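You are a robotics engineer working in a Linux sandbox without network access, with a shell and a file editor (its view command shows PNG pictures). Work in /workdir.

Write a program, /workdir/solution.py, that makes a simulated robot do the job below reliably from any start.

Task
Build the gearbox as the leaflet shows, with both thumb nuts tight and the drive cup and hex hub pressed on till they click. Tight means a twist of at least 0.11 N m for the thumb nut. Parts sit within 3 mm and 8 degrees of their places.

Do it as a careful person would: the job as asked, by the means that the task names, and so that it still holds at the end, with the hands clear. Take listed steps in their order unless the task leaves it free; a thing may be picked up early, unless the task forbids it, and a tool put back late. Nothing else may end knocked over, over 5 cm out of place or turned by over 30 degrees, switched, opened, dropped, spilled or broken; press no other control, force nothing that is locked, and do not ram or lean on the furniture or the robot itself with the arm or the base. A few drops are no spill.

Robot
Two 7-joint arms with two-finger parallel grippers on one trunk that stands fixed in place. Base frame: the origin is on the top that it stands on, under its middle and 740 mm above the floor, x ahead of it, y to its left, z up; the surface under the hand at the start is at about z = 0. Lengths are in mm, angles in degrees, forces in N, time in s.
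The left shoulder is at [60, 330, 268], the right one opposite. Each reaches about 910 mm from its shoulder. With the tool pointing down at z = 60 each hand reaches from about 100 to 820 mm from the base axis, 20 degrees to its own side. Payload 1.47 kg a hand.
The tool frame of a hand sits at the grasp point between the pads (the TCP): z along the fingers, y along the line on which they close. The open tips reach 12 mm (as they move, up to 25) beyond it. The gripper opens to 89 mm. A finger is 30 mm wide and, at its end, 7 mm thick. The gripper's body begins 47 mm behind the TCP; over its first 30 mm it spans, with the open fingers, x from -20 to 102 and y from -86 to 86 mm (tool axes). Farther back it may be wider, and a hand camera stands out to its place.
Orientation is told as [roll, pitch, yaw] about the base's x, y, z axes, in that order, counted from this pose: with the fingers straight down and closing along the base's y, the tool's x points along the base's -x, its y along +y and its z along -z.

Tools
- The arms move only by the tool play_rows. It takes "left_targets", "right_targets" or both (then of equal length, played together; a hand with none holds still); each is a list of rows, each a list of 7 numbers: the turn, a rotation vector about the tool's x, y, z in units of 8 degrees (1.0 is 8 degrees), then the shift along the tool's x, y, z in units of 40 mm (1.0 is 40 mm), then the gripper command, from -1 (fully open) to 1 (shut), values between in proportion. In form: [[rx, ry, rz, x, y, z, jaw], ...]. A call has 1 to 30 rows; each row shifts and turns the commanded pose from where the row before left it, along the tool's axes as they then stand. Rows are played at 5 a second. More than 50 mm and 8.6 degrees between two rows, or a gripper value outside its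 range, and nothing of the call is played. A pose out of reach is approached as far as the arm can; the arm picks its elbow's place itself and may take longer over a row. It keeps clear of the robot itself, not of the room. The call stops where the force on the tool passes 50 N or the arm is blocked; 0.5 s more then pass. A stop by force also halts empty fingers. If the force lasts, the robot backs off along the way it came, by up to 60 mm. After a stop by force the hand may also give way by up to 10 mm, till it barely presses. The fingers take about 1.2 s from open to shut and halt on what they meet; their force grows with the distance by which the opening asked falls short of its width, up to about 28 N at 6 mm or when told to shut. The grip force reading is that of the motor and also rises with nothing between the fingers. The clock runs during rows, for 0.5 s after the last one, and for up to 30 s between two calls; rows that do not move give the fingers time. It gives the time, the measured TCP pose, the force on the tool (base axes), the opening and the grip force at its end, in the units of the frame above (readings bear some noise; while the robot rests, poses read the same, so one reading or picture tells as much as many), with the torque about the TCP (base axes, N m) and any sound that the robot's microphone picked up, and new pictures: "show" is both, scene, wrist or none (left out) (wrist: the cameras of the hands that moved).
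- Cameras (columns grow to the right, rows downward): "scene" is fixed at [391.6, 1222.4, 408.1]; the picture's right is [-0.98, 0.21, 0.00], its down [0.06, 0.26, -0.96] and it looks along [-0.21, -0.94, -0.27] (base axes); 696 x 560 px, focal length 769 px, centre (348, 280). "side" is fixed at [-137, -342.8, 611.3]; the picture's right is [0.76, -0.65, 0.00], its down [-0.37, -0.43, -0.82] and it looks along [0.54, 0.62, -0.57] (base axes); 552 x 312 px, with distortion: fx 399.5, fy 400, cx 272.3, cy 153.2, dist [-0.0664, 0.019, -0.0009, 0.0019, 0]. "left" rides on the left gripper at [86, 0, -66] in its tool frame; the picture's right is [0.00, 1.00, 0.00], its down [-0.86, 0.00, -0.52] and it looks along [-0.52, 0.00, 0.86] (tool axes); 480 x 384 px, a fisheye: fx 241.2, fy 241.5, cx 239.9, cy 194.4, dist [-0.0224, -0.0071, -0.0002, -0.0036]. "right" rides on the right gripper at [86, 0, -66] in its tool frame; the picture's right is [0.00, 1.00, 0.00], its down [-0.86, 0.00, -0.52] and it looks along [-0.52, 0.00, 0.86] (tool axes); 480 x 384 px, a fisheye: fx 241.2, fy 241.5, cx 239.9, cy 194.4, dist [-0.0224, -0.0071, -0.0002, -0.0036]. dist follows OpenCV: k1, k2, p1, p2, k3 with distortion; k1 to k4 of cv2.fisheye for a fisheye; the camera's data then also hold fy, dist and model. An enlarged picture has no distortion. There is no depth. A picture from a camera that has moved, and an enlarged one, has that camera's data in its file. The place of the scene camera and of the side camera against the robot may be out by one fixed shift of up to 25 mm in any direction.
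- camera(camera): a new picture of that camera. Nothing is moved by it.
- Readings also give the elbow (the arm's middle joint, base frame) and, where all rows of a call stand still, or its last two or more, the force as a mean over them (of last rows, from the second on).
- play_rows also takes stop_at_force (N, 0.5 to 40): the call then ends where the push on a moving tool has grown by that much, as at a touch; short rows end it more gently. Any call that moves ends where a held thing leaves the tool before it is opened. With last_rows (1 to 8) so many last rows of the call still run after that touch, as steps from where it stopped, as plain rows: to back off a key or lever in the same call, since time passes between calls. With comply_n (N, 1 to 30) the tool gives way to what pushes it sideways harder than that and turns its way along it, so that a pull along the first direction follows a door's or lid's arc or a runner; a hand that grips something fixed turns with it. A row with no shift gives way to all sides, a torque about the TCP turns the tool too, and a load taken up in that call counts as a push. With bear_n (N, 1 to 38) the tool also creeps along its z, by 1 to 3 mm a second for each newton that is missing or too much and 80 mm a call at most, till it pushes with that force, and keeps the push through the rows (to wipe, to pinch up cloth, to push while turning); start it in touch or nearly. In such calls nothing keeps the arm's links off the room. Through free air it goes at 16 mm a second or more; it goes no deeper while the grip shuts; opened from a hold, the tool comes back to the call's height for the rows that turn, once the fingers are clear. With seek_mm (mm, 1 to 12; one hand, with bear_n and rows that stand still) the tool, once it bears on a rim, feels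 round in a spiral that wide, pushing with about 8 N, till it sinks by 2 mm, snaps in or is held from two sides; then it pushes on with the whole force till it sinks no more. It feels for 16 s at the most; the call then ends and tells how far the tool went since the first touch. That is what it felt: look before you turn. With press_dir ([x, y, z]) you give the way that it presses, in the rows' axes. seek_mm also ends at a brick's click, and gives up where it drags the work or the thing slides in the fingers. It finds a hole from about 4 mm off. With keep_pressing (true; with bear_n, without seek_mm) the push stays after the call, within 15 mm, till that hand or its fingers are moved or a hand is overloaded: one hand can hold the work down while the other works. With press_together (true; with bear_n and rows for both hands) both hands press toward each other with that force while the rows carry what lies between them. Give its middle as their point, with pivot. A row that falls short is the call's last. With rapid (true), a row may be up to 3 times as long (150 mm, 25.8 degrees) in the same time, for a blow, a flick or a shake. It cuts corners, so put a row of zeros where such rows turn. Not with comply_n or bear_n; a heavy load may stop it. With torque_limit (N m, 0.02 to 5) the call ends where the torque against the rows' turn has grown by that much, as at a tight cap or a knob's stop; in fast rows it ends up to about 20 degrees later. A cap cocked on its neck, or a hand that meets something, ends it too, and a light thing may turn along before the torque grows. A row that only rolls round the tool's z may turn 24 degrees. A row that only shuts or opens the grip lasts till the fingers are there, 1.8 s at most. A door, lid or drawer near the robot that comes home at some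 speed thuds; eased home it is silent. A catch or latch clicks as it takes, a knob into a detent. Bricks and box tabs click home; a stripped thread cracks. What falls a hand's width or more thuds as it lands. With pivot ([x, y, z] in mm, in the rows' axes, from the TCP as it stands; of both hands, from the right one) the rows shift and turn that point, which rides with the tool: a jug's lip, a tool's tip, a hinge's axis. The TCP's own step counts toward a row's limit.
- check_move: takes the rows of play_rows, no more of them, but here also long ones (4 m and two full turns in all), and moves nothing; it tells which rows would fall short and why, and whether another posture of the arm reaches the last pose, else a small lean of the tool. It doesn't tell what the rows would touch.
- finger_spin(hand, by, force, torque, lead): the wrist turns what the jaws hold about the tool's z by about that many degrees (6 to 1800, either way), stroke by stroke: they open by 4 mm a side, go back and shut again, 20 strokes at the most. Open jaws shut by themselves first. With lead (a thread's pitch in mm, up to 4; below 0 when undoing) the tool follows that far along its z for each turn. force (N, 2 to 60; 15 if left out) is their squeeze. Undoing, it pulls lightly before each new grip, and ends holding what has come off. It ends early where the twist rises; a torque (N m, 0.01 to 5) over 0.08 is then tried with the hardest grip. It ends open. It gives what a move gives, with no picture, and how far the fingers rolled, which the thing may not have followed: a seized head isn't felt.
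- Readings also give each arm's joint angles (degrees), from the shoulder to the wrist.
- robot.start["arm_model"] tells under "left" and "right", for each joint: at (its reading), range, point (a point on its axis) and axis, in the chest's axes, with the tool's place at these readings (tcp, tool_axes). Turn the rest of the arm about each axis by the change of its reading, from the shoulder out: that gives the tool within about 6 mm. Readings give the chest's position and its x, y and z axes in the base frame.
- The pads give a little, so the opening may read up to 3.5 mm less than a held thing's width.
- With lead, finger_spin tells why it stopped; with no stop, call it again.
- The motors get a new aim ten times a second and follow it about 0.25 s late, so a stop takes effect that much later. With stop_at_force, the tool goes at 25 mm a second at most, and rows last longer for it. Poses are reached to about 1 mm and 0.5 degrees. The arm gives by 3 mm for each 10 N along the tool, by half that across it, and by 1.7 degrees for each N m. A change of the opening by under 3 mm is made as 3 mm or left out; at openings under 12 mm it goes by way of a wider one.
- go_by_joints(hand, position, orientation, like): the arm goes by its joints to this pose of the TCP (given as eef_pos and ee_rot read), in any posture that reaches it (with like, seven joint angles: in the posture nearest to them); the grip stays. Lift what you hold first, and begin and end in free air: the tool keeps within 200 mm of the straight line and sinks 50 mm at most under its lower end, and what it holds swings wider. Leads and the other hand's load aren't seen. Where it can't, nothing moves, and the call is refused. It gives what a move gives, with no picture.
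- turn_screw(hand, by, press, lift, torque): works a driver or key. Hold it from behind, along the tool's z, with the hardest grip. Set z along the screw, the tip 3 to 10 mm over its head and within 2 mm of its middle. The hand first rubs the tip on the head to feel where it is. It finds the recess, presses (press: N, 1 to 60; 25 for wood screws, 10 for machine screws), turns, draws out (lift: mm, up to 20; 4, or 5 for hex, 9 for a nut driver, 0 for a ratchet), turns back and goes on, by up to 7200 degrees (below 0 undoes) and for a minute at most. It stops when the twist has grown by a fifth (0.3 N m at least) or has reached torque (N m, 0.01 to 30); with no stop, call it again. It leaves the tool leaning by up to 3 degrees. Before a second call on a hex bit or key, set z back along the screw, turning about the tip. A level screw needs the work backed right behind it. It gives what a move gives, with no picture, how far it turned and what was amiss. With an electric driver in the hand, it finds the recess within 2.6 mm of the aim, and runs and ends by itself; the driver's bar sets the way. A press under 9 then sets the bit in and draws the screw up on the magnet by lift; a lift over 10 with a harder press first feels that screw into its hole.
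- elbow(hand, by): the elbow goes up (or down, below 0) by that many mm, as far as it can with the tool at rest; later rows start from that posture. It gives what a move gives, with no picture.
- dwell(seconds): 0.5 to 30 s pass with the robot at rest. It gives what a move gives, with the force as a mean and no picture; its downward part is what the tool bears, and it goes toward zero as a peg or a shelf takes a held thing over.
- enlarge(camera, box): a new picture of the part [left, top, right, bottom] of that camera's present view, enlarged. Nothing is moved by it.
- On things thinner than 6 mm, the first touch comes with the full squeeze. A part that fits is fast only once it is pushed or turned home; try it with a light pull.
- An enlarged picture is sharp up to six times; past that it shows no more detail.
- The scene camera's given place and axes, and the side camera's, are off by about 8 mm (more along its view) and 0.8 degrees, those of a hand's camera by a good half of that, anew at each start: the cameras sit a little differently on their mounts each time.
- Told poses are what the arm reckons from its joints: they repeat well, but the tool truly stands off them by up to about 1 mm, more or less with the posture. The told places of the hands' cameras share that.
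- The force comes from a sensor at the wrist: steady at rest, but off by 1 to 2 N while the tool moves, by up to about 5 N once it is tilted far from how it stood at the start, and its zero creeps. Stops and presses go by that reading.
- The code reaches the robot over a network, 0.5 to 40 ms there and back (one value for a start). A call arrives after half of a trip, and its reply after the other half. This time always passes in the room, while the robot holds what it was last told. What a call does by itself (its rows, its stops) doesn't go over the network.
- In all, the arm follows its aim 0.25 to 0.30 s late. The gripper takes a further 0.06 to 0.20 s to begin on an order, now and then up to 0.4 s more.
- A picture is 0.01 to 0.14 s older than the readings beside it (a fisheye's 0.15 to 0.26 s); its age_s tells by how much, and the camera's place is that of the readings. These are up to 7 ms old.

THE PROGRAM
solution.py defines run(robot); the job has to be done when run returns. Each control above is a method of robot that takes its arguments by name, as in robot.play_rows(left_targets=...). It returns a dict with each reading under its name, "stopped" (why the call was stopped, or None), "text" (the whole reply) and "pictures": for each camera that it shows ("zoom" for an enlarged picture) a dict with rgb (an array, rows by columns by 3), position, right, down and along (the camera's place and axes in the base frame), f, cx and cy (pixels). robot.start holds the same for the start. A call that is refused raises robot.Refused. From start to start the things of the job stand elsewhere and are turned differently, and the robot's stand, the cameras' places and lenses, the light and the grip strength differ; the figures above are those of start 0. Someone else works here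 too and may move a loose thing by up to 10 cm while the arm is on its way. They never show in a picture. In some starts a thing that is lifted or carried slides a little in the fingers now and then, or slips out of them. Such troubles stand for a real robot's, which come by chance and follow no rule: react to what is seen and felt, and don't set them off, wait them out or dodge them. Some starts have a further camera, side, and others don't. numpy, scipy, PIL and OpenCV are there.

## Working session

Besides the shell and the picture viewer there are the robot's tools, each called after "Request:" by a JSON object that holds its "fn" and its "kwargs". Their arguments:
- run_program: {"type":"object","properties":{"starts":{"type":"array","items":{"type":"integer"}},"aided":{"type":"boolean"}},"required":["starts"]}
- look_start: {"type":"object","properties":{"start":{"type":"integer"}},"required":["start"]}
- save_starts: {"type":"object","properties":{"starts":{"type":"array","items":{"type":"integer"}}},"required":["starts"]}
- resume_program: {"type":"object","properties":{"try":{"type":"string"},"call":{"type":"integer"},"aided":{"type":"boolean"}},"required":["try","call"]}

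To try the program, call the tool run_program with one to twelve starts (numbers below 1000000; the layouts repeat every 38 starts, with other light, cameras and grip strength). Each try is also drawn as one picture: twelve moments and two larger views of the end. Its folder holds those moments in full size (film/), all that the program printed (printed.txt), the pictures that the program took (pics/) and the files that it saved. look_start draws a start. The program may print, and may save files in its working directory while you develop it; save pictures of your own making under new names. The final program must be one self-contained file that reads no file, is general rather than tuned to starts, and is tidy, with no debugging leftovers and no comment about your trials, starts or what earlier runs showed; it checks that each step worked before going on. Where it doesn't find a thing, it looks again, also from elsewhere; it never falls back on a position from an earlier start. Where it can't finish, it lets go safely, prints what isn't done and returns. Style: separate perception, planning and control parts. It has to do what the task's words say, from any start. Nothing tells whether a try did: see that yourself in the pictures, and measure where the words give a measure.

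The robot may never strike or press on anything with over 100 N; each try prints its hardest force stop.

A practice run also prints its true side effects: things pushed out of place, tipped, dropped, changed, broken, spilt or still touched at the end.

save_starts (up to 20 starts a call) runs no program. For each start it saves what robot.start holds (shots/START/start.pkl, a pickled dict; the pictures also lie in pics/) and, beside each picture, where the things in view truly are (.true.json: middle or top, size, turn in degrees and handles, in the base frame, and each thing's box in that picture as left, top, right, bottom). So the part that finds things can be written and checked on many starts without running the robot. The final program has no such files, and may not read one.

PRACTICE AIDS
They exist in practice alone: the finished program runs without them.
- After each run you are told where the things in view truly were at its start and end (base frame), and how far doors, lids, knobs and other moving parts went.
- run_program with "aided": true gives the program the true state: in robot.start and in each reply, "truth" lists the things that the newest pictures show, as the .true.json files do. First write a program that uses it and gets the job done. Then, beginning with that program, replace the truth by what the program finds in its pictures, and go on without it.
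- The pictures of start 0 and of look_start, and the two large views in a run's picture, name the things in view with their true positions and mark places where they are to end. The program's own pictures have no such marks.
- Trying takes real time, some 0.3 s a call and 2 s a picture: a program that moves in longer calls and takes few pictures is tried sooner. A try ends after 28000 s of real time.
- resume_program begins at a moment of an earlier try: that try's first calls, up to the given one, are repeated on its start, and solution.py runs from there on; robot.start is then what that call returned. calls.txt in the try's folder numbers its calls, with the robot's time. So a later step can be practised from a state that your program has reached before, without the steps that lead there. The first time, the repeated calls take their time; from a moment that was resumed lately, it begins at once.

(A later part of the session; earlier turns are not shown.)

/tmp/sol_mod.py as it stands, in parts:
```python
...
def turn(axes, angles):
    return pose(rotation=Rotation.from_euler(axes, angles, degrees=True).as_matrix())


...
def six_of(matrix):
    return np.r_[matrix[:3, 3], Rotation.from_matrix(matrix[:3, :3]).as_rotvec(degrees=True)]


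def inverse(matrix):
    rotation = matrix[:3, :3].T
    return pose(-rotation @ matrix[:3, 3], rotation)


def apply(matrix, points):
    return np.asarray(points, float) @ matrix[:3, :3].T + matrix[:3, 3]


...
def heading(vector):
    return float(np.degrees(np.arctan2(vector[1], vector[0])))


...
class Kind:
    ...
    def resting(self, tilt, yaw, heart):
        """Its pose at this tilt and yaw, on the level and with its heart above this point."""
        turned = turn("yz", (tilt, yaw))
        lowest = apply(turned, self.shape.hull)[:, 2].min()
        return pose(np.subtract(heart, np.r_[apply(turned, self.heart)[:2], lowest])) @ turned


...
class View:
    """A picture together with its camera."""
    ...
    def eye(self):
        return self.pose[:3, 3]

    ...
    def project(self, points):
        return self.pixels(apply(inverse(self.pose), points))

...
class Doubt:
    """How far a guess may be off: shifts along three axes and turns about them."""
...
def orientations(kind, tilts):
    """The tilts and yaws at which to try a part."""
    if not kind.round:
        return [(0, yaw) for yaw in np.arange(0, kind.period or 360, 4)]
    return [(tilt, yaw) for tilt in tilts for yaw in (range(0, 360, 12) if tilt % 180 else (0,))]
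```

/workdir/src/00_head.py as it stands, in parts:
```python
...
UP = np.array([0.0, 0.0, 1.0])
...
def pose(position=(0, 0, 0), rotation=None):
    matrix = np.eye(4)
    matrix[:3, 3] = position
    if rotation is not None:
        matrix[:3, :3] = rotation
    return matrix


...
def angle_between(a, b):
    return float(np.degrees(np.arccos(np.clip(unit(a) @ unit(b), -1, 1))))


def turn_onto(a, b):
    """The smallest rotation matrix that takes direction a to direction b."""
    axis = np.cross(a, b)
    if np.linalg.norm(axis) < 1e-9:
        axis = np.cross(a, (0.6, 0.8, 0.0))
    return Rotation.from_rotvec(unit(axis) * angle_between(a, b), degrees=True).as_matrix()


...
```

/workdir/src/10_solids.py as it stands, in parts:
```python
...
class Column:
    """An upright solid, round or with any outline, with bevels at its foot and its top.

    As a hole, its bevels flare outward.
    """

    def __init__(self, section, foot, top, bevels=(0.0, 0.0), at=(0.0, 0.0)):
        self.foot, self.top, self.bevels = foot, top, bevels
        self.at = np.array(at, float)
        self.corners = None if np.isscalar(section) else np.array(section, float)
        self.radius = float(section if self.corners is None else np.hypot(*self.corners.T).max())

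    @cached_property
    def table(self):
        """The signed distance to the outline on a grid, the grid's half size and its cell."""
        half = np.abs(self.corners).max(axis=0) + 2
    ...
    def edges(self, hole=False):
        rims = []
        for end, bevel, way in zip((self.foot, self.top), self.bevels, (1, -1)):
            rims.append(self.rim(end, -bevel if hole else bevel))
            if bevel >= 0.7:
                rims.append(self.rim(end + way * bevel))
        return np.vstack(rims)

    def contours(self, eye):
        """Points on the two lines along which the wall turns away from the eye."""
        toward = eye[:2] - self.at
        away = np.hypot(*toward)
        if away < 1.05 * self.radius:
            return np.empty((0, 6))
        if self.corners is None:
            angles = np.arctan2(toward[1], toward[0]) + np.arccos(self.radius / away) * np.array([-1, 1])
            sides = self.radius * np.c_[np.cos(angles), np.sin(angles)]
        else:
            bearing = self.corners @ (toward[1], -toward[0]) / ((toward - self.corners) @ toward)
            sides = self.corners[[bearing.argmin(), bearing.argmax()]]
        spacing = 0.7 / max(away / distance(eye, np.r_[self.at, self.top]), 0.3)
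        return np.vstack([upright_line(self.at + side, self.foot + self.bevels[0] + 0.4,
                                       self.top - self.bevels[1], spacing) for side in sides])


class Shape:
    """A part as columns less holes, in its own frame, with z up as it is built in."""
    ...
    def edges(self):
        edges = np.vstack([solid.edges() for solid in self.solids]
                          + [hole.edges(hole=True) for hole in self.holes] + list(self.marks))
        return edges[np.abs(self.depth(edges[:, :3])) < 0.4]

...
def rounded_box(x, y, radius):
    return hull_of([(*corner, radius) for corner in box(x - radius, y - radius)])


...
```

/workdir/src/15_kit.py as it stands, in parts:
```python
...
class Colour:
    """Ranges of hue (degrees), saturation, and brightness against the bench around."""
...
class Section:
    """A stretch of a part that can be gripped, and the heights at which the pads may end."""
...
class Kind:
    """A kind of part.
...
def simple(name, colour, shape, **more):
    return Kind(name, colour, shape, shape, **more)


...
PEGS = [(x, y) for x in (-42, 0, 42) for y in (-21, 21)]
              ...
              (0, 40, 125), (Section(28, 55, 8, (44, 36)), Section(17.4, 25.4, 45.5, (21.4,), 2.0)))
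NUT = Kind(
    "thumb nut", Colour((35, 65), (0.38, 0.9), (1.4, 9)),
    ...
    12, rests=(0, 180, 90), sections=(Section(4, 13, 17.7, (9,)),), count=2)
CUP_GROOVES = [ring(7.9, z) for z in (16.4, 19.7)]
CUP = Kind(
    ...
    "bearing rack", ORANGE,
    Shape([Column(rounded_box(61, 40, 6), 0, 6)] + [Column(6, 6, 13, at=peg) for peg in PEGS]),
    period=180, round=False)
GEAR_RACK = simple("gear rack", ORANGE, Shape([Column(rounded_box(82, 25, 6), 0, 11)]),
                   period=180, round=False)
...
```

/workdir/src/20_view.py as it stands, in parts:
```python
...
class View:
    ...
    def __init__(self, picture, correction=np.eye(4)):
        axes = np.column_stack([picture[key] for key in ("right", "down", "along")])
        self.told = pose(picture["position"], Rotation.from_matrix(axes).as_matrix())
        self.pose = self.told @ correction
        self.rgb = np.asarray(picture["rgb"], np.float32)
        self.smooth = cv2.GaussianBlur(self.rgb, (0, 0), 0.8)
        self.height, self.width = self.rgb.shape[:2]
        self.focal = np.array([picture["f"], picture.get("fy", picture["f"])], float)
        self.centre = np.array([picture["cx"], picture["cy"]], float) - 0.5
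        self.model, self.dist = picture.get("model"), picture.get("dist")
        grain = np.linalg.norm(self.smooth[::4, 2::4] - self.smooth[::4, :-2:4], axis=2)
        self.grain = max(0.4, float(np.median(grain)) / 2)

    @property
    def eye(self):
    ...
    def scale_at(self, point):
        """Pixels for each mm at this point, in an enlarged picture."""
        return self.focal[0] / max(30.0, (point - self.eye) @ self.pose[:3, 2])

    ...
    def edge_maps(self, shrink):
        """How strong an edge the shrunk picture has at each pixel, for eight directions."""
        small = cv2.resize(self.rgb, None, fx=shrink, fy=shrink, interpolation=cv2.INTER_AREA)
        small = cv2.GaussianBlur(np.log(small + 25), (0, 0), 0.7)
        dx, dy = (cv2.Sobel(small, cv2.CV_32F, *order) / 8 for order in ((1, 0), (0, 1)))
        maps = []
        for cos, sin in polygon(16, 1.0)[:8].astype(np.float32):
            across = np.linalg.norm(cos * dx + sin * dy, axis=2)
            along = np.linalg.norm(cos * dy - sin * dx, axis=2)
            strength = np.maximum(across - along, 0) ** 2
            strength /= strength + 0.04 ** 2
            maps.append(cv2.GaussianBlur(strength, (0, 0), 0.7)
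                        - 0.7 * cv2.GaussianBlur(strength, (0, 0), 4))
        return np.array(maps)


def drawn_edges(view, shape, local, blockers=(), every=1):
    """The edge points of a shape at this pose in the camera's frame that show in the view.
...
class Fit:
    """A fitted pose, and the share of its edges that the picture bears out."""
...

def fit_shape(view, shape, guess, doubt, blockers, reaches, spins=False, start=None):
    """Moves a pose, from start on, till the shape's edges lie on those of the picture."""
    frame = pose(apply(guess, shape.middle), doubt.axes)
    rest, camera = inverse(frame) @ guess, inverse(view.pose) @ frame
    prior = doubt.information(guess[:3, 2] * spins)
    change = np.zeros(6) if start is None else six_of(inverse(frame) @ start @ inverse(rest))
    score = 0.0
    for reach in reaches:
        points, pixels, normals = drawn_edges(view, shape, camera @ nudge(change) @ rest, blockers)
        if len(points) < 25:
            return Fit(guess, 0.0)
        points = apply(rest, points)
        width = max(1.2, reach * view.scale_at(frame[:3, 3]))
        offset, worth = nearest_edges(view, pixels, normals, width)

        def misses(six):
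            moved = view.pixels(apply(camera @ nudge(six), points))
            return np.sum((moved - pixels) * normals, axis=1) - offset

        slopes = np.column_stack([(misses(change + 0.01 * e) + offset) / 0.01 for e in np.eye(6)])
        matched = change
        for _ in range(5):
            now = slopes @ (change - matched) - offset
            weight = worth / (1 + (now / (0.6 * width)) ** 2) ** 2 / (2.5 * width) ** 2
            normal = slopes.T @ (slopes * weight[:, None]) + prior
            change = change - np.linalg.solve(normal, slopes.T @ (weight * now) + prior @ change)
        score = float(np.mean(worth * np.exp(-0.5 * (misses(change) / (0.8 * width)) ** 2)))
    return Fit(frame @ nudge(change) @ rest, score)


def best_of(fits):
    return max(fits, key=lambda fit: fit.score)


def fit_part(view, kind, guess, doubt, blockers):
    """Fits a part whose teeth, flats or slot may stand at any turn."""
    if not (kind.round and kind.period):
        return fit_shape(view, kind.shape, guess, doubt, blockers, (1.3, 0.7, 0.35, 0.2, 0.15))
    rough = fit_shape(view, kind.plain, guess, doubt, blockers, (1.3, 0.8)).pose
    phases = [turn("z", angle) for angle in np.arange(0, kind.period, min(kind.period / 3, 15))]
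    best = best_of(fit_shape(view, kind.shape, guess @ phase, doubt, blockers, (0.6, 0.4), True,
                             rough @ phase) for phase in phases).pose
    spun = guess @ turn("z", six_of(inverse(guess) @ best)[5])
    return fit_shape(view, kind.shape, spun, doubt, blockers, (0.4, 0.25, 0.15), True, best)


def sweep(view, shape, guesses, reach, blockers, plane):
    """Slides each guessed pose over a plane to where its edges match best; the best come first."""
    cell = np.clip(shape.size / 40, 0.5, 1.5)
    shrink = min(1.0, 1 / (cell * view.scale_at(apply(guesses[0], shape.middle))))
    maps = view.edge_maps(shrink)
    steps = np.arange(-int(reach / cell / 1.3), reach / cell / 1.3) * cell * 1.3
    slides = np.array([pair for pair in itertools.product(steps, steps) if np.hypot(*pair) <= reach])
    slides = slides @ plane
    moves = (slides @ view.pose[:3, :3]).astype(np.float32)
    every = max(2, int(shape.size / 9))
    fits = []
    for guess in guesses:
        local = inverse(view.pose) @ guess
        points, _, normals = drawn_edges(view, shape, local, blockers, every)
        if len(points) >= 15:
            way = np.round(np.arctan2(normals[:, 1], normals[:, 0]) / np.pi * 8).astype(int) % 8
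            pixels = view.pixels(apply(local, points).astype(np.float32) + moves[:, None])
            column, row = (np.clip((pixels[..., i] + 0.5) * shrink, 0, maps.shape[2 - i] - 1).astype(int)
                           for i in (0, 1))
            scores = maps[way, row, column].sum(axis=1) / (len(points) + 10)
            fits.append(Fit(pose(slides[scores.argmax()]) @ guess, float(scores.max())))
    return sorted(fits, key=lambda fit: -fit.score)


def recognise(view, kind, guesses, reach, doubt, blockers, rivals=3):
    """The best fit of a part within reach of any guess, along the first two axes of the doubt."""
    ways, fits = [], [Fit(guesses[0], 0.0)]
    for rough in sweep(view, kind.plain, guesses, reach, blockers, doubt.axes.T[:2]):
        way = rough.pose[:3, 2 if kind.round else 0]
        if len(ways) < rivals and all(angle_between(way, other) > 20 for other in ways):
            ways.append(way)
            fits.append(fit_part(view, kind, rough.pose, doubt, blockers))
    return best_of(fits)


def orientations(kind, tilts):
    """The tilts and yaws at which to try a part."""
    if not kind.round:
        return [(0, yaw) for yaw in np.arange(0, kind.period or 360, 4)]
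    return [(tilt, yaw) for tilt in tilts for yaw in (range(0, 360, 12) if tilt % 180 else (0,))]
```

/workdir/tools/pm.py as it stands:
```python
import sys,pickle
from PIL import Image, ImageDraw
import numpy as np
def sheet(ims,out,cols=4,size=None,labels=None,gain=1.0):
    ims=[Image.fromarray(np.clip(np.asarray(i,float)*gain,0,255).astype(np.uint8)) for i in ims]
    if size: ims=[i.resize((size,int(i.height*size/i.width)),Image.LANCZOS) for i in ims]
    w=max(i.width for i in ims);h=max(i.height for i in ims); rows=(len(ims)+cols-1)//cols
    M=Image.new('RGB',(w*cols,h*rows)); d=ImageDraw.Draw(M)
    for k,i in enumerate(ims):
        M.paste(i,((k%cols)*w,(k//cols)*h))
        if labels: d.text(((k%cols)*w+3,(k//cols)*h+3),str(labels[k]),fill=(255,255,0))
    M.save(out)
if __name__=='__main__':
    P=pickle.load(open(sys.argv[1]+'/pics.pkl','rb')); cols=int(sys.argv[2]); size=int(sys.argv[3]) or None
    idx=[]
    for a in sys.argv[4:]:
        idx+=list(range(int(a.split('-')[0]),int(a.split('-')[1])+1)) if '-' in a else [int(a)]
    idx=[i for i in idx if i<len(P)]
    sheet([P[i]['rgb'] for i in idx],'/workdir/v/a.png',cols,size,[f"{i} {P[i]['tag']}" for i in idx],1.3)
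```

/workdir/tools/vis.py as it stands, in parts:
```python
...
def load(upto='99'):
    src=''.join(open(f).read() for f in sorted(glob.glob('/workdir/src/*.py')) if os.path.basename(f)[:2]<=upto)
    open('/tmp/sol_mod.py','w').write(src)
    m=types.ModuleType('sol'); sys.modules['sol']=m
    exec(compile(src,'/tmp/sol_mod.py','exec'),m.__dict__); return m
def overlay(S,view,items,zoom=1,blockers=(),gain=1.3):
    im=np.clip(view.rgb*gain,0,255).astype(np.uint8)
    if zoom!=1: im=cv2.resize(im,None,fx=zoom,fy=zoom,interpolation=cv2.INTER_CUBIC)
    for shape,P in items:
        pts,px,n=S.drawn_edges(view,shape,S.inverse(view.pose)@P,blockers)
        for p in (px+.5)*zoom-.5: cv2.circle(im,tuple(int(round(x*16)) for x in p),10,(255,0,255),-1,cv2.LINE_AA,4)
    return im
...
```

View /workdir/v/a.png

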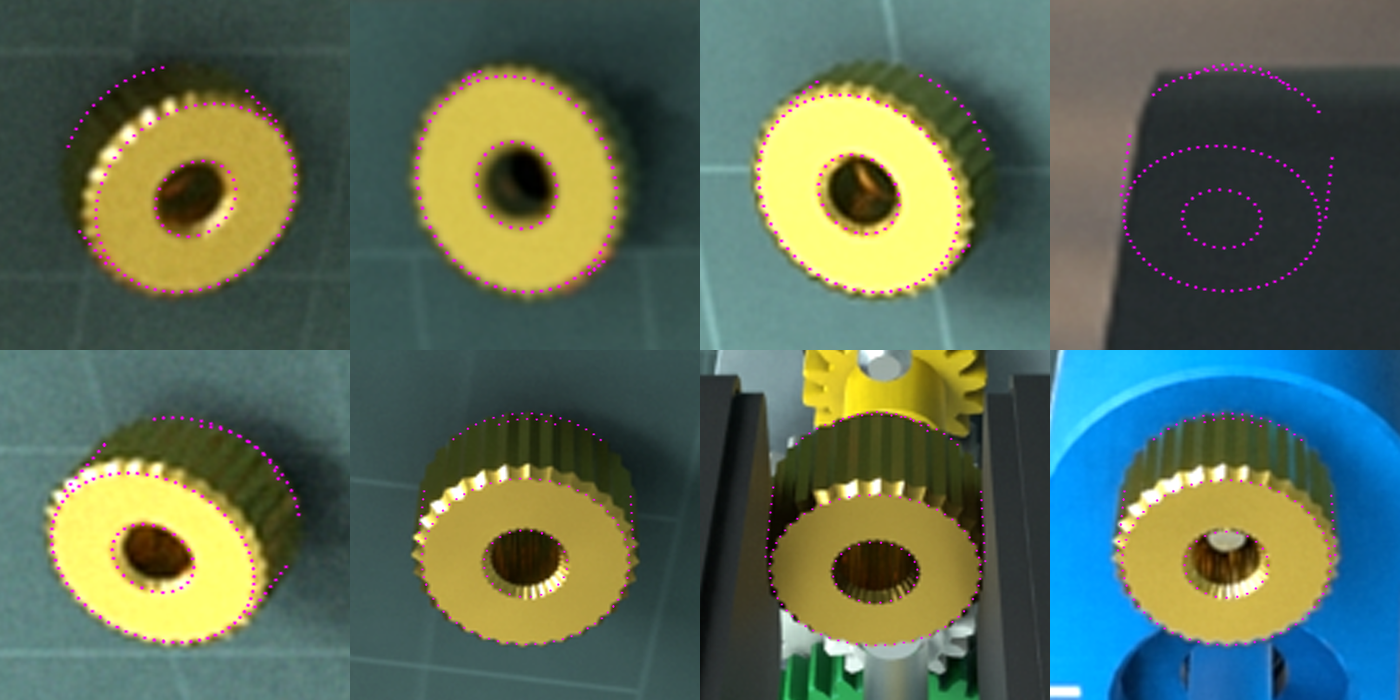

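```bash
cd /workdir; python - <<'E'
s=open('/workdir/src/10_solids.py').read()
s=s.replace('''    As a hole, its bevels flare outward.
    """

    def __init__(self, section, foot, top, bevels=(0.0, 0.0), at=(0.0, 0.0)):
        self.foot, self.top, self.bevels = foot, top, bevels''','''    As a hole, its bevels flare outward. Unless it is drawn, its edges are not looked for.
    """

    def __init__(self, section, foot, top, bevels=(0.0, 0.0), at=(0.0, 0.0), drawn=True):
        self.foot, self.top, self.bevels, self.drawn = foot, top, bevels, drawn''')
s=s.replace("edges = np.vstack([solid.edges() for solid in self.solids]","edges = np.vstack([solid.edges() for solid in self.solids if solid.drawn]")
s=s.replace("        if away < 1.05 * self.radius:","        if away < 1.05 * self.radius or not self.drawn:")
open('/workdir/src/10_solids.py','w').write(s)
s=open('/workdir/src/15_kit.py').read()
a=s.index('NUT = Kind('); b=s.index('CUP_GROOVES =')
s=s[:a]+'''NUT = simple(
    "thumb nut", Colour((35, 65), (0.38, 0.9), (1.4, 9)),
    Shape([Column(5.3, 0, 4), Column(8.65, 4, 13, (0.2, 0.45))], [Column(2.8, 0, 13, (0.5, 0.5))]),
    rests=(0, 180, 90), sections=(Section(4, 13, 17.7, (9,)),), count=2)
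'''+s[b:]
s=s.replace("Shape([Column(rounded_box(61, 40, 6), 0, 6)] + [Column(6, 6, 13, at=peg) for peg in PEGS]),","Shape([Column(rounded_box(61, 40, 7.5), 0, 8, (0, 0.5))]\n          + [Column(6, 8, 13, at=peg, drawn=False) for peg in PEGS]),")
s=s.replace("Shape([Column(rounded_box(82, 25, 6), 0, 11)])","Shape([Column(rounded_box(82, 25, 7.5), 0, 11, (0, 0.5))])")
open('/workdir/src/15_kit.py','w').write(s)
s=open('/workdir/src/20_view.py').read()
s=s.replace("cell = np.clip(shape.size / 40, 0.5, 1.5)","cell = np.clip(shape.size / 22, 0.6, 1.5)")
open('/workdir/src/20_view.py','w').write(s)
E
python tools/t_rec.py input,output | sort -k4 | head -5;  python tools/t_rec.py cluster
```

```text
57 input gear   0.23 d [ 8.4  4.7 -0.5] tilt 0/0 yaw 5/138.0 0.2s
65 input gear   0.61 d [ 0.2 -2.3 -0.4] tilt 0/0 yaw 9/144.0 0.2s
59 input gear   0.63 d [ 2.8 -5.2 -0.4] tilt 0/0 yaw 14/104.0 0.2s
51 input gear   0.64 d [ 1.9  1.8 -0.4] tilt 0/0 yaw 3/-19.0 0.2s
42 input gear   0.65 d [-3.3  4.  -0.5] tilt 0/0 yaw 10/-58.0 0.2s
39 cluster gear 0.62 d [-4.2  6.7  1.4] tilt 27/27 yaw -5/-85.0 0.6s
42 cluster gear 0.28 d [ 6.5 -0.3 -4.2] tilt 127/26 yaw 132/-53.0 0.5s
45 cluster gear 0.67 d [-3.2  5.6 -0.3] tilt 0/0 yaw -3/35.0 0.5s
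49 cluster gear 0.25 d [ 3.1  6.6 -5.2] tilt 127/0 yaw -155/0.0 0.5s
51 cluster gear 0.31 d [-2.3  1.1 -5.2] tilt 127/0 yaw -143/-169.0 0.6s
56 cluster gear 0.56 d [-1.5 -6.6  0. ] tilt 0/0 yaw -0/68.0 0.6s
57 cluster gear 0.32 d [ 3.4  6.8 -5.2] tilt 127/0 yaw 154/-173.0 0.5s
59 cluster gear 0.31 d [-2.  -2.2 -5.2] tilt 127/0 yaw -178/-132.0 0.5s
64 cluster gear 0.60 d [0.8 1.4 0.2] tilt 0/0 yaw 1/155.0 0.5s
65 cluster gear 0.47 d [-8.7  4.9  0.1] tilt 0/0 yaw -0/-37.0 0.6s
70 cluster gear 0.32 d [ 4.8 -8.   0.1] tilt 26/0 yaw -61/-57.0 0.6s
73 cluster gear 0.48 d [-3.7 -4.9  1.3] tilt 26/27 yaw 157/57.0 0.6s
```

View /workdir/v/a.png

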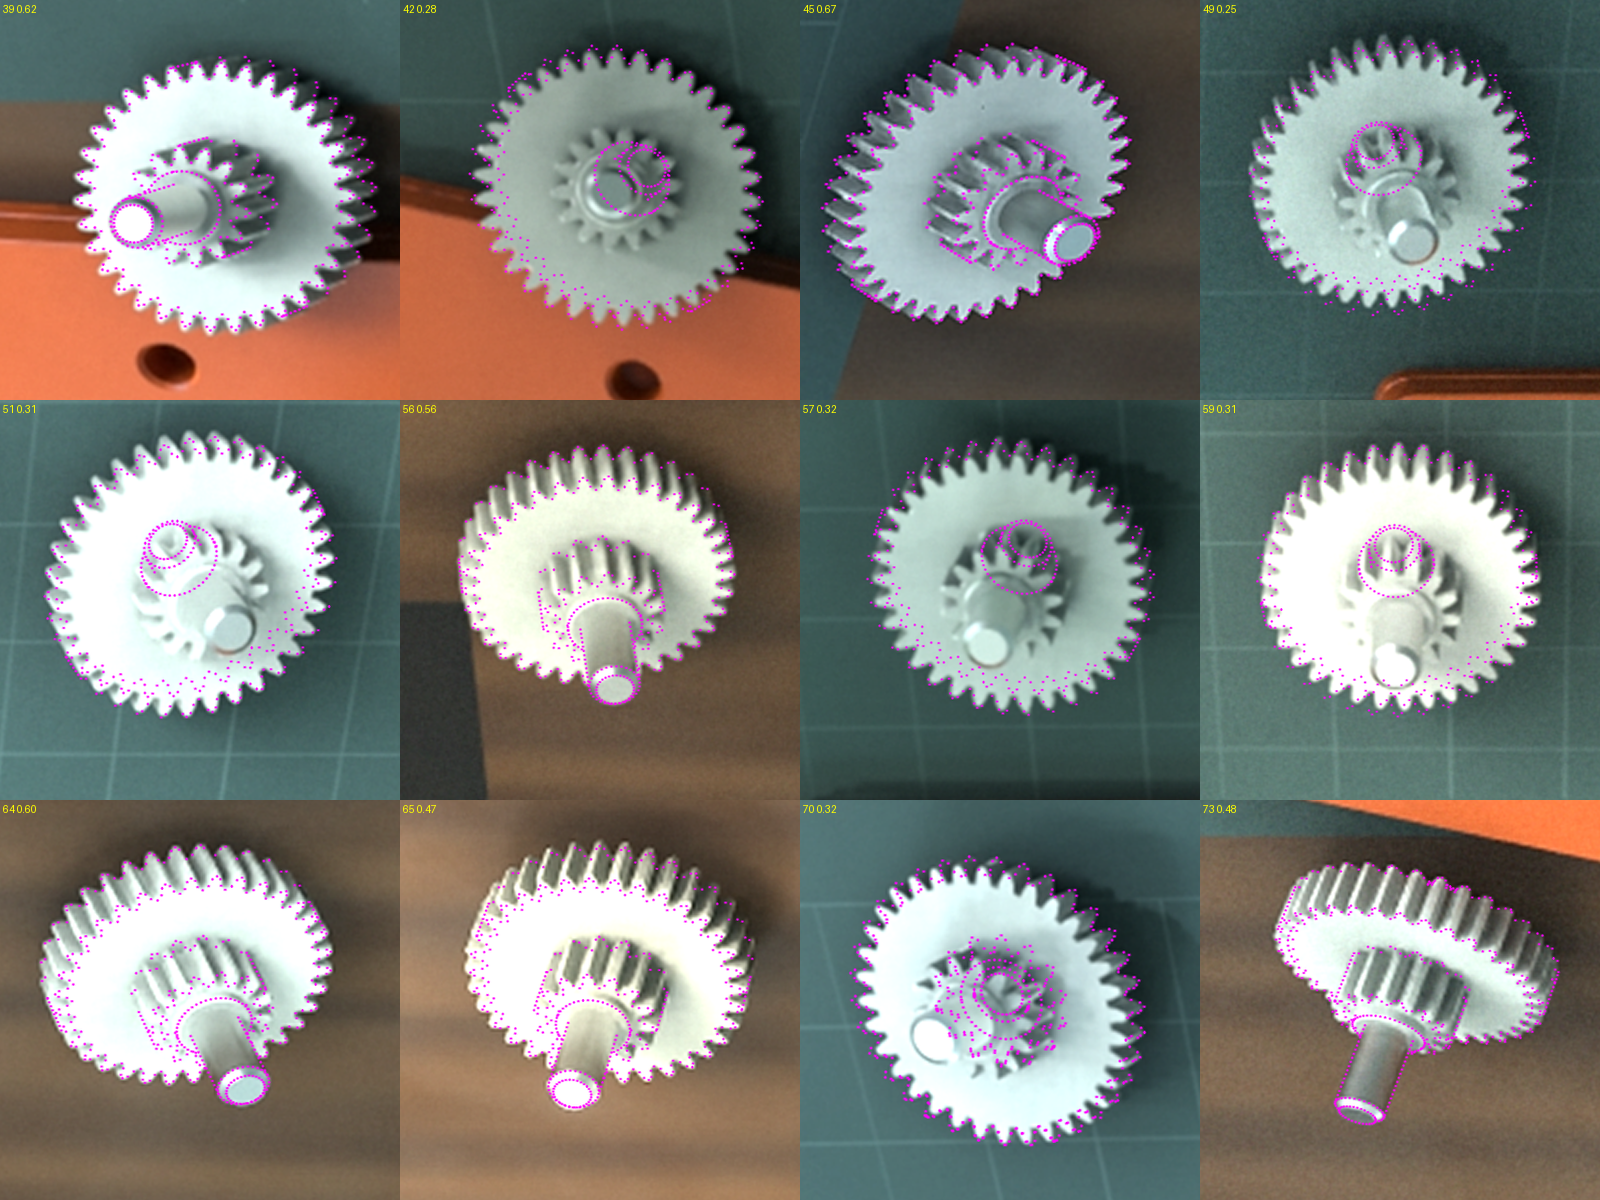

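```bash
cd /workdir; python - <<'E'
s=open('/workdir/src/20_view.py').read()
s=s.replace("cell = np.clip(shape.size / 22, 0.6, 1.5)","cell = np.clip(shape.size / 30, 0.6, 1.5)")
a=s.index('def recognise'); b=s.index('def orientations')
s=s[:a]+'''def recognise(view, kind, guesses, reach, doubt, blockers):
    """The best fit of a part within reach of any guess, along the first two axes of the doubt.

    Of the guesses that share a tilt, the three best that differ are followed up.
    """
    tried, fits = {}, [Fit(guesses[0], 0.0)]
    roughs = sweep(view, kind.plain, guesses, reach, blockers, doubt.axes.T[:2])
    for rough in (rough for rough in roughs if rough.score > 0.5 * roughs[0].score):
        ways = tried.setdefault(round(tilt_of(rough.pose) / 20), [])
        way = rough.pose[:3, 2 if kind.round else 0]
        if len(ways) < 3 and all(angle_between(way, other) > 15 for other in ways):
            ways.append(way)
            fits.append(fit_part(view, kind, rough.pose, doubt, blockers))
    return best_of(fits)


'''+s[b:]
open('/workdir/src/20_view.py','w').write(s)
s=open('/workdir/src/00_head.py').read()
s=s.replace('''def turn_onto(a, b):''','''def tilt_of(matrix):
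    return angle_between(matrix[:3, 2], UP)


def turn_onto(a, b):''')
open('/workdir/src/00_head.py','w').write(s)
E
python tools/t_rec.py input,nut,hub,cup | sort -k4 | head -8;  python tools/t_rec.py cluster,output | sort -k4
```

```text
73 hex hub      0.47 d [ 4.8 11.   0.2] tilt 88/88 yaw -23/70.0 0.4s
70 hex hub      0.56 d [ 1.1 -4.4  0.3] tilt 88/88 yaw 21/110.0 0.4s
39 hex hub      0.58 d [2.3 1.  0.4] tilt 88/88 yaw -38/51.0 0.4s
45 hex hub      0.59 d [-0.6  7.9  0.3] tilt 88/88 yaw 152/-120.0 0.4s
57 hex hub      0.59 d [7.5 0.5 0.3] tilt 88/88 yaw 133/-138.0 0.4s
49 hex hub      0.59 d [7.5 9.2 0.3] tilt 88/88 yaw 98/-170.0 0.4s
56 hex hub      0.60 d [-2.  -6.2  0.3] tilt 88/88 yaw 9/98.0 0.4s
42 hex hub      0.62 d [-4.3  4.1  0.3] tilt 88/88 yaw -94/-3.0 0.4s
59 output gear  0.54 d [ 2.7 -8.4 -0.3] tilt 0/0 yaw 3/13.0 0.7s
65 output gear  0.54 d [-4.8 -8.8 -0.3] tilt 0/0 yaw -1/159.0 0.6s
39 output gear  0.59 d [-5.2  2.8 -0.3] tilt 0/0 yaw 6/-154.0 0.7s
42 output gear  0.59 d [12.7 -2.6 -0.7] tilt 0/0 yaw 3/-137.0 0.7s
45 output gear  0.60 d [ 2.6  3.8 -0.7] tilt 0/0 yaw 2/143.0 0.6s
70 output gear  0.61 d [ 5.6 -3.2 -0.7] tilt 0/0 yaw 3/112.0 0.7s
49 output gear  0.67 d [ 7.   8.5 -0.7] tilt 0/0 yaw 3/-137.0 0.6s
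51 output gear  0.68 d [ 2.3  2.9 -0.3] tilt 0/0 yaw 0/-179.0 0.6s
64 output gear  0.70 d [ 3.1  0.1 -0.2] tilt 0/0 yaw 6/6.0 0.7s
56 output gear  0.70 d [-1.5 -5.6 -0.2] tilt 0/0 yaw 7/177.0 0.7s
73 output gear  0.70 d [-1.6 -3.8 -0.2] tilt 0/0 yaw 7/-114.0 0.5s
57 output gear  0.74 d [ 5.4  3.9 -0.8] tilt 0/0 yaw 1/-140.0 0.6s
42 cluster gear 0.25 d [13.4 -4.4  1.2] tilt 26/26 yaw -2/-53.0 1.2s
65 cluster gear 0.47 d [-8.7  4.9  0.1] tilt 0/0 yaw -0/-37.0 1.2s
73 cluster gear 0.48 d [-3.7 -4.9  1.3] tilt 26/27 yaw 157/57.0 0.9s
59 cluster gear 0.51 d [ 0.5 -1.9  0.2] tilt 0/0 yaw 0/-132.0 1.0s
56 cluster gear 0.56 d [-1.5 -6.6  0. ] tilt 0/0 yaw -0/68.0 1.3s
70 cluster gear 0.60 d [ 2.8 -4.4 -0.2] tilt 0/0 yaw 2/-57.0 1.0s
64 cluster gear 0.60 d [0.9 1.4 0.3] tilt 0/0 yaw 1/155.0 1.1s
57 cluster gear 0.62 d [ 6.2  5.2 -0.1] tilt 0/0 yaw 2/-173.0 1.1s
39 cluster gear 0.62 d [-4.2  6.6  1.4] tilt 27/27 yaw -4/-85.0 1.2s
49 cluster gear 0.64 d [ 6.6  8.7 -0.1] tilt 0/0 yaw 5/0.0 1.1s
51 cluster gear 0.64 d [1.  3.  0.3] tilt 0/0 yaw 5/-169.0 1.1s
45 cluster gear 0.67 d [-3.2  5.6 -0.2] tilt 0/0 yaw -3/35.0 1.2s
```

```bash
cd /workdir; cat > /tmp/t.py <<'E'
import sys,time; sys.path.insert(0,'/workdir/tools')
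from vis import *
S=load('20'); np.set_printoptions(suppress=True,precision=1,linewidth=200)
P=pickle.load(open(f'/workdir/runs/019_start42/pics.pkl','rb')); p=P[4]; v=S.View(p); k=S.CLUSTER
c=np.array([308,-147,0.])
R=S.sweep(v,k.plain,[k.resting(a,b,c) for a,b in S.orientations(k,(26,))],20,[],np.eye(3)[:2])
for r in R[:30]:
    f=S.fit_part(v,k,r.pose,S.Doubt((4,4,1),(1,1,6)),[])
    print(round(S.heading(r.pose[:3,2])),round(r.score,3),r.pose[:3,3],'->',round(f.score,2),round(S.heading(f.pose[:3,2])),round(S.tilt_of(f.pose)))
E
python /tmp/t.py
```

```text
-36 0.233 [ 303.5 -145.9    2.3] -> 0.22 -36 26
-60 0.221 [ 306.3 -143.2    2.3] -> 0.22 -59 26
-24 0.22 [ 301.8 -148.     2.3] -> 0.2 -24 26
-48 0.216 [ 305.3 -143.9    2.3] -> 0.25 -47 26
-72 0.214 [ 307.4 -142.8    2.3] -> 0.17 -72 26
-84 0.211 [ 309.6 -141.4    2.3] -> 0.22 -84 26
-12 0.206 [ 302.5 -148.     2.3] -> 0.18 -11 26
0 0.196 [ 302.4 -149.2    2.3] -> 0.2 -1 26
-96 0.194 [ 309.7 -142.5    2.3] -> 0.18 -95 26
12 0.189 [ 302.5 -151.5    2.3] -> 0.2 10 26
120 0.182 [ 314.1 -157.4    2.3] -> 0.17 119 26
132 0.176 [ 316.2 -156.7    2.3] -> 0.19 131 26
156 0.172 [ 318.6 -154.8    2.3] -> 0.19 154 26
24 0.172 [ 302.9 -153.7    2.3] -> 0.22 23 26
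-108 0.172 [ 315.2 -141.7    2.3] -> 0.17 -109 26
108 0.169 [ 314.1 -157.8    2.3] -> 0.18 107 26
48 0.169 [ 304.2 -156.7    2.3] -> 0.24 49 26
72 0.168 [ 308.5 -158.9    2.3] -> 0.21 73 26
-120 0.168 [ 315.2 -144.3    2.3] -> 0.16 -121 26
36 0.168 [ 303.5 -154.7    2.3] -> 0.21 35 26
168 0.167 [ 319.  -151.5    2.3] -> 0.16 168 26
-168 0.167 [ 320.1 -149.1    2.3] -> 0.21 -168 26
144 0.165 [ 318.  -155.8    2.3] -> 0.19 143 26
84 0.165 [ 310.7 -159.2    2.3] -> 0.21 85 26
180 0.165 [ 320.2 -150.3    2.3] -> 0.18 180 26
60 0.162 [ 307.4 -158.5    2.3] -> 0.2 61 26
-156 0.161 [ 319.7 -146.9    2.3] -> 0.2 -157 26
96 0.161 [ 313.  -159.2    2.3] -> 0.2 97 26
-132 0.155 [ 316.2 -145.     2.3] -> 0.16 -132 26
-144 0.151 [ 319.1 -145.9    2.3] -> 0.17 -144 26
```

```bash
cd /workdir; cat >> /tmp/t.py <<'E'
print('---'); ims=[]
for r in R[:4]:
  for sz,st in ((1,1),(5,3)):
    f=S.fit_part(v,k,r.pose,S.Doubt((4,4,sz),(st,st,6)),[])
    print(round(S.heading(r.pose[:3,2])),sz,'->',round(f.score,2),f.pose[:3,3],round(S.heading(f.pose[:3,2])),round(S.tilt_of(f.pose)))
    m=S.apply(f.pose,k.heart); o=overlay(S,v,[(k.shape,f.pose)],3); u=(v.project(m)*3).astype(int); rr=280; ims.append(np.pad(o,((rr,rr),(rr,rr),(0,0)))[u[1]:u[1]+2*rr,u[0]:u[0]+2*rr])
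sheet(ims[:3],'/workdir/v/a.png',3)
E
python /tmp/t.py | tail -9
```

```text
---
-36 1 -> 0.22 [ 303.9 -146.3    2.3] -36 26
-36 5 -> 0.19 [ 303.4 -146.4    2.4] -36 26
-60 1 -> 0.22 [ 305.1 -142.4    2.3] -59 26
-60 5 -> 0.22 [ 305.  -142.9    3.2] -58 27
-24 1 -> 0.2 [ 301.7 -147.2    2.3] -24 26
-24 5 -> 0.19 [ 301.7 -148.3    2.5] -22 25
-48 1 -> 0.25 [ 304.1 -143.3    2.3] -47 26
-48 5 -> 0.19 [ 304.7 -143.7    2.2] -46 27
```

View /workdir/v/a.png

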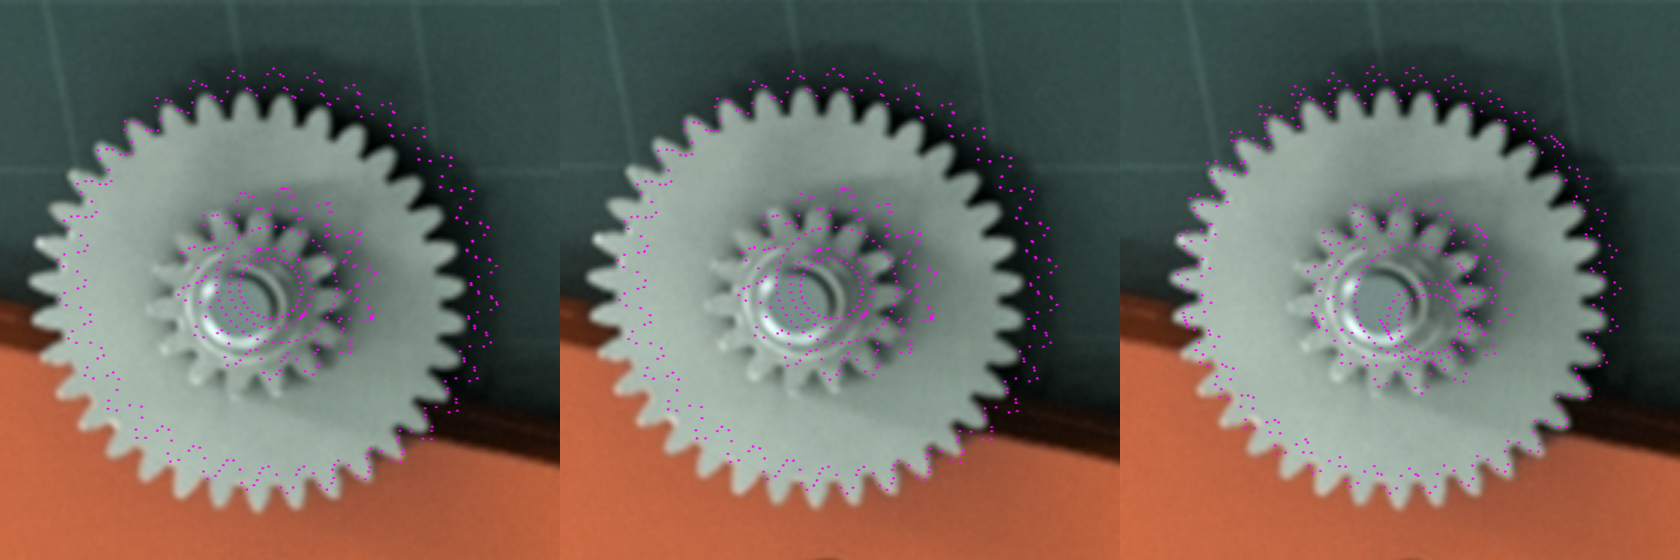

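```bash
cd /workdir; python - <<'E'
s=open('/workdir/src/20_view.py').read()
a=s.index('def fit_part'); b=s.index('def orientations')
s=s[:a]+'''def sweep(view, shape, guesses, reach, cell, blockers, plane):
    """Slides each guessed pose over a plane to where its edges match best; the best come first."""
    shrink = min(1.0, round(1 / (cell * view.scale_at(apply(guesses[0], shape.middle))), 2))
    maps = view.edge_maps(shrink)
    steps = np.arange(-int(reach / cell / 1.2), reach / cell / 1.2) * cell * 1.2
    slides = np.stack(np.meshgrid(steps, steps), axis=-1).reshape(-1, 2)
    slides = slides[np.hypot(*slides.T) <= reach] @ plane
    moves = (slides @ view.pose[:3, :3]).astype(np.float32)
    every = max(2, int(shape.size / 9))
    fits = []
    for guess in guesses:
        local = inverse(view.pose) @ guess
        points, _, normals = drawn_edges(view, shape, local, blockers, every)
        if len(points) >= 15:
            way = np.round(np.arctan2(normals[:, 1], normals[:, 0]) / np.pi * 8).astype(int) % 8
            pixels = view.pixels(apply(local, points).astype(np.float32) + moves[:, None])
            column, row = (np.clip((pixels[..., i] + 0.5) * shrink, 0, maps.shape[2 - i] - 1).astype(int)
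                           for i in (0, 1))
            scores = maps[way, row, column].sum(axis=1) / (len(points) + 10)
            fits.append(Fit(pose(slides[scores.argmax()]) @ guess, float(scores.max())))
    return sorted(fits, key=lambda fit: -fit.score)


def rivals(kind, fits, count, apart):
    """Of these ranked fits, the first few at each tilt that differ in the way they point."""
    ways = {}
    for fit in fits:
        others = ways.setdefault(round(tilt_of(fit.pose) / 20), [])
        way = fit.pose[:3, 2 if kind.round else 0]
        if (fit.score > 0.5 * fits[0].score and len(others) < count
                and all(angle_between(way, other) >= apart for other in others)):
            others.append(way)
            yield fit


def recognise(view, kind, guesses, reach, doubt, blockers):
    """The best fit of a part within reach of any guess, along the first two axes of the doubt."""
    plane = doubt.axes.T[:2]
    roughs = sweep(view, kind.plain, guesses, reach, np.clip(kind.shape.size / 30, 0.6, 1.5), blockers, plane)
    detailed = kind.round and kind.period > 0
    if detailed:
        phases = [turn("z", angle) for angle in np.arange(0, kind.period, min(kind.period / 3, 20))]
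        roughs = [fit for rough in rivals(kind, roughs, 8, 0)
                  for fit in sweep(view, kind.shape, [rough.pose @ phase for phase in phases], 4.0, 0.5,
                                   blockers, plane)[:1]]
        roughs.sort(key=lambda fit: -fit.score)
    fits = [fit_shape(view, kind.shape, rough.pose, doubt, blockers, detailed)
            for rough in list(rivals(kind, roughs, 3, 4 if detailed else 15))[:5]]
    return best_of(fits + [Fit(guesses[0], 0.0)])


'''+s[b:]
s=s.replace("def fit_shape(view, shape, guess, doubt, blockers, reaches, spins=False, start=None):\n    \"\"\"Moves a pose, from start on, till","def fit_shape(view, shape, guess, doubt, blockers, spins=False):\n    \"\"\"Moves a guessed pose till")
s=s.replace("    change = np.zeros(6) if start is None else six_of(inverse(frame) @ start @ inverse(rest))\n    score = 0.0\n    for reach in reaches:","    change, score = np.zeros(6), 0.0\n    for reach in (1.1, 0.7, 0.5, 0.3, 0.2, 0.15):")
s=s.replace('''        """How strong an edge the shrunk picture has at each pixel, for eight directions."""
''','''        """How strong an edge the shrunk picture has at each pixel, for eight directions."""
        if shrink in self.maps:
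            return self.maps[shrink]
''')
s=s.replace("        return np.array(maps)\n","        self.maps[shrink] = np.array(maps)\n        return self.maps[shrink]\n")
s=s.replace("        self.grain = max(0.4, float(np.median(grain)) / 2)\n","        self.grain = max(0.4, float(np.median(grain)) / 2)\n        self.maps = {}\n")
open('/workdir/src/20_view.py','w').write(s)
s=open('/workdir/tools/t_rec.py').read()
s=s.replace("S.Doubt((4,4,1),(1,1,6))","S.Doubt((4,4,4),(1.5,1.5,6))")
open('/workdir/tools/t_rec.py','w').write(s)
E
python tools/t_rec.py gear,nut,hub,cup,bearings > /tmp/o.txt; awk '{n=$2; if($3 !~ /^0/){sc=$4}else{sc=$3}; a[n]=a[n]" "sc; t[n]=$NF} END{for(k in a) print k,a[k],t[k]}' /tmp/o.txt; grep cluster /tmp/o.txt | head -3; grep -e hub -e cup /tmp/o.txt | awk '{print $1,$3,$(NF-1)}' | tr '\n' ';'
```

```text
hex  0.51 0.62 0.59 0.60 0.77 0.60 0.58 0.68 0.71 0.63 0.55 0.49 0.5s
input  0.69 0.65 0.71 0.72 0.65 0.68 0.23 0.63 0.66 0.64 0.71 0.71 0.3s
base  0.64 0.62 0.60 0.59 0.65 0.59 0.62 0.60 0.55 0.64 0.64 0.68 0.8s
cluster  0.71 0.68 0.69 0.65 0.65 0.56 0.62 0.59 0.62 0.50 0.64 0.50 1.3s
drive  0.69 0.46 0.65 0.58 0.54 0.68 0.48 0.66 0.64 0.67 0.53 0.67 0.7s
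thumb  0.76 0.53 0.90 0.82 0.71 0.69 0.69 0.72 0.76 0.76 0.70 0.73 0.71 0.52 0.70 0.68 0.78 0.73 0.68 0.65 0.32 0.75 0.71 0.57 0.4s
output  0.72 0.65 0.63 0.68 0.68 0.72 0.75 0.64 0.75 0.61 0.70 0.70 0.7s
bearing  0.75 0.62 0.69 0.61 0.76 0.61 0.63 0.52 0.63 0.42 0.67 0.57 0.2s
cover  0.73 0.65 0.69 0.72 0.73 0.70 0.66 0.68 0.74 0.72 0.70 0.71 0.9s
39 cluster gear 0.71 d [-2.3  4.9  4.2] tilt 27/27 yaw -6/-85.0 1.3s
42 cluster gear 0.68 d [10.3 -4.6 -0.3] tilt 26/26 yaw -35/-53.0 1.2s
45 cluster gear 0.69 d [-3.9  4.2 -2.4] tilt 0/0 yaw 8/35.0 1.2s
39 cup 4/5.0;39 hub -35/51.0;42 cup -131/-131.0;42 hub -94/-3.0;45 cup 146/147.0;45 hub 152/-120.0;49 cup -158/-160.0;49 hub 98/-170.0;51 cup -173/-173.0;51 hub -154/-64.0;56 cup -176/-177.0;56 hub 9/98.0;57 cup -35/-33.0;57 hub 133/-138.0;59 cup 107/108.0;59 hub 137/-133.0;64 cup -46/-46.0;64 hub 84/175.0;65 cup -116/-117.0;65 hub -105/-14.0;70 cup 167/166.0;70 hub 22/110.0;73 cup 9/10.0;73 hub -12/70.0;
```

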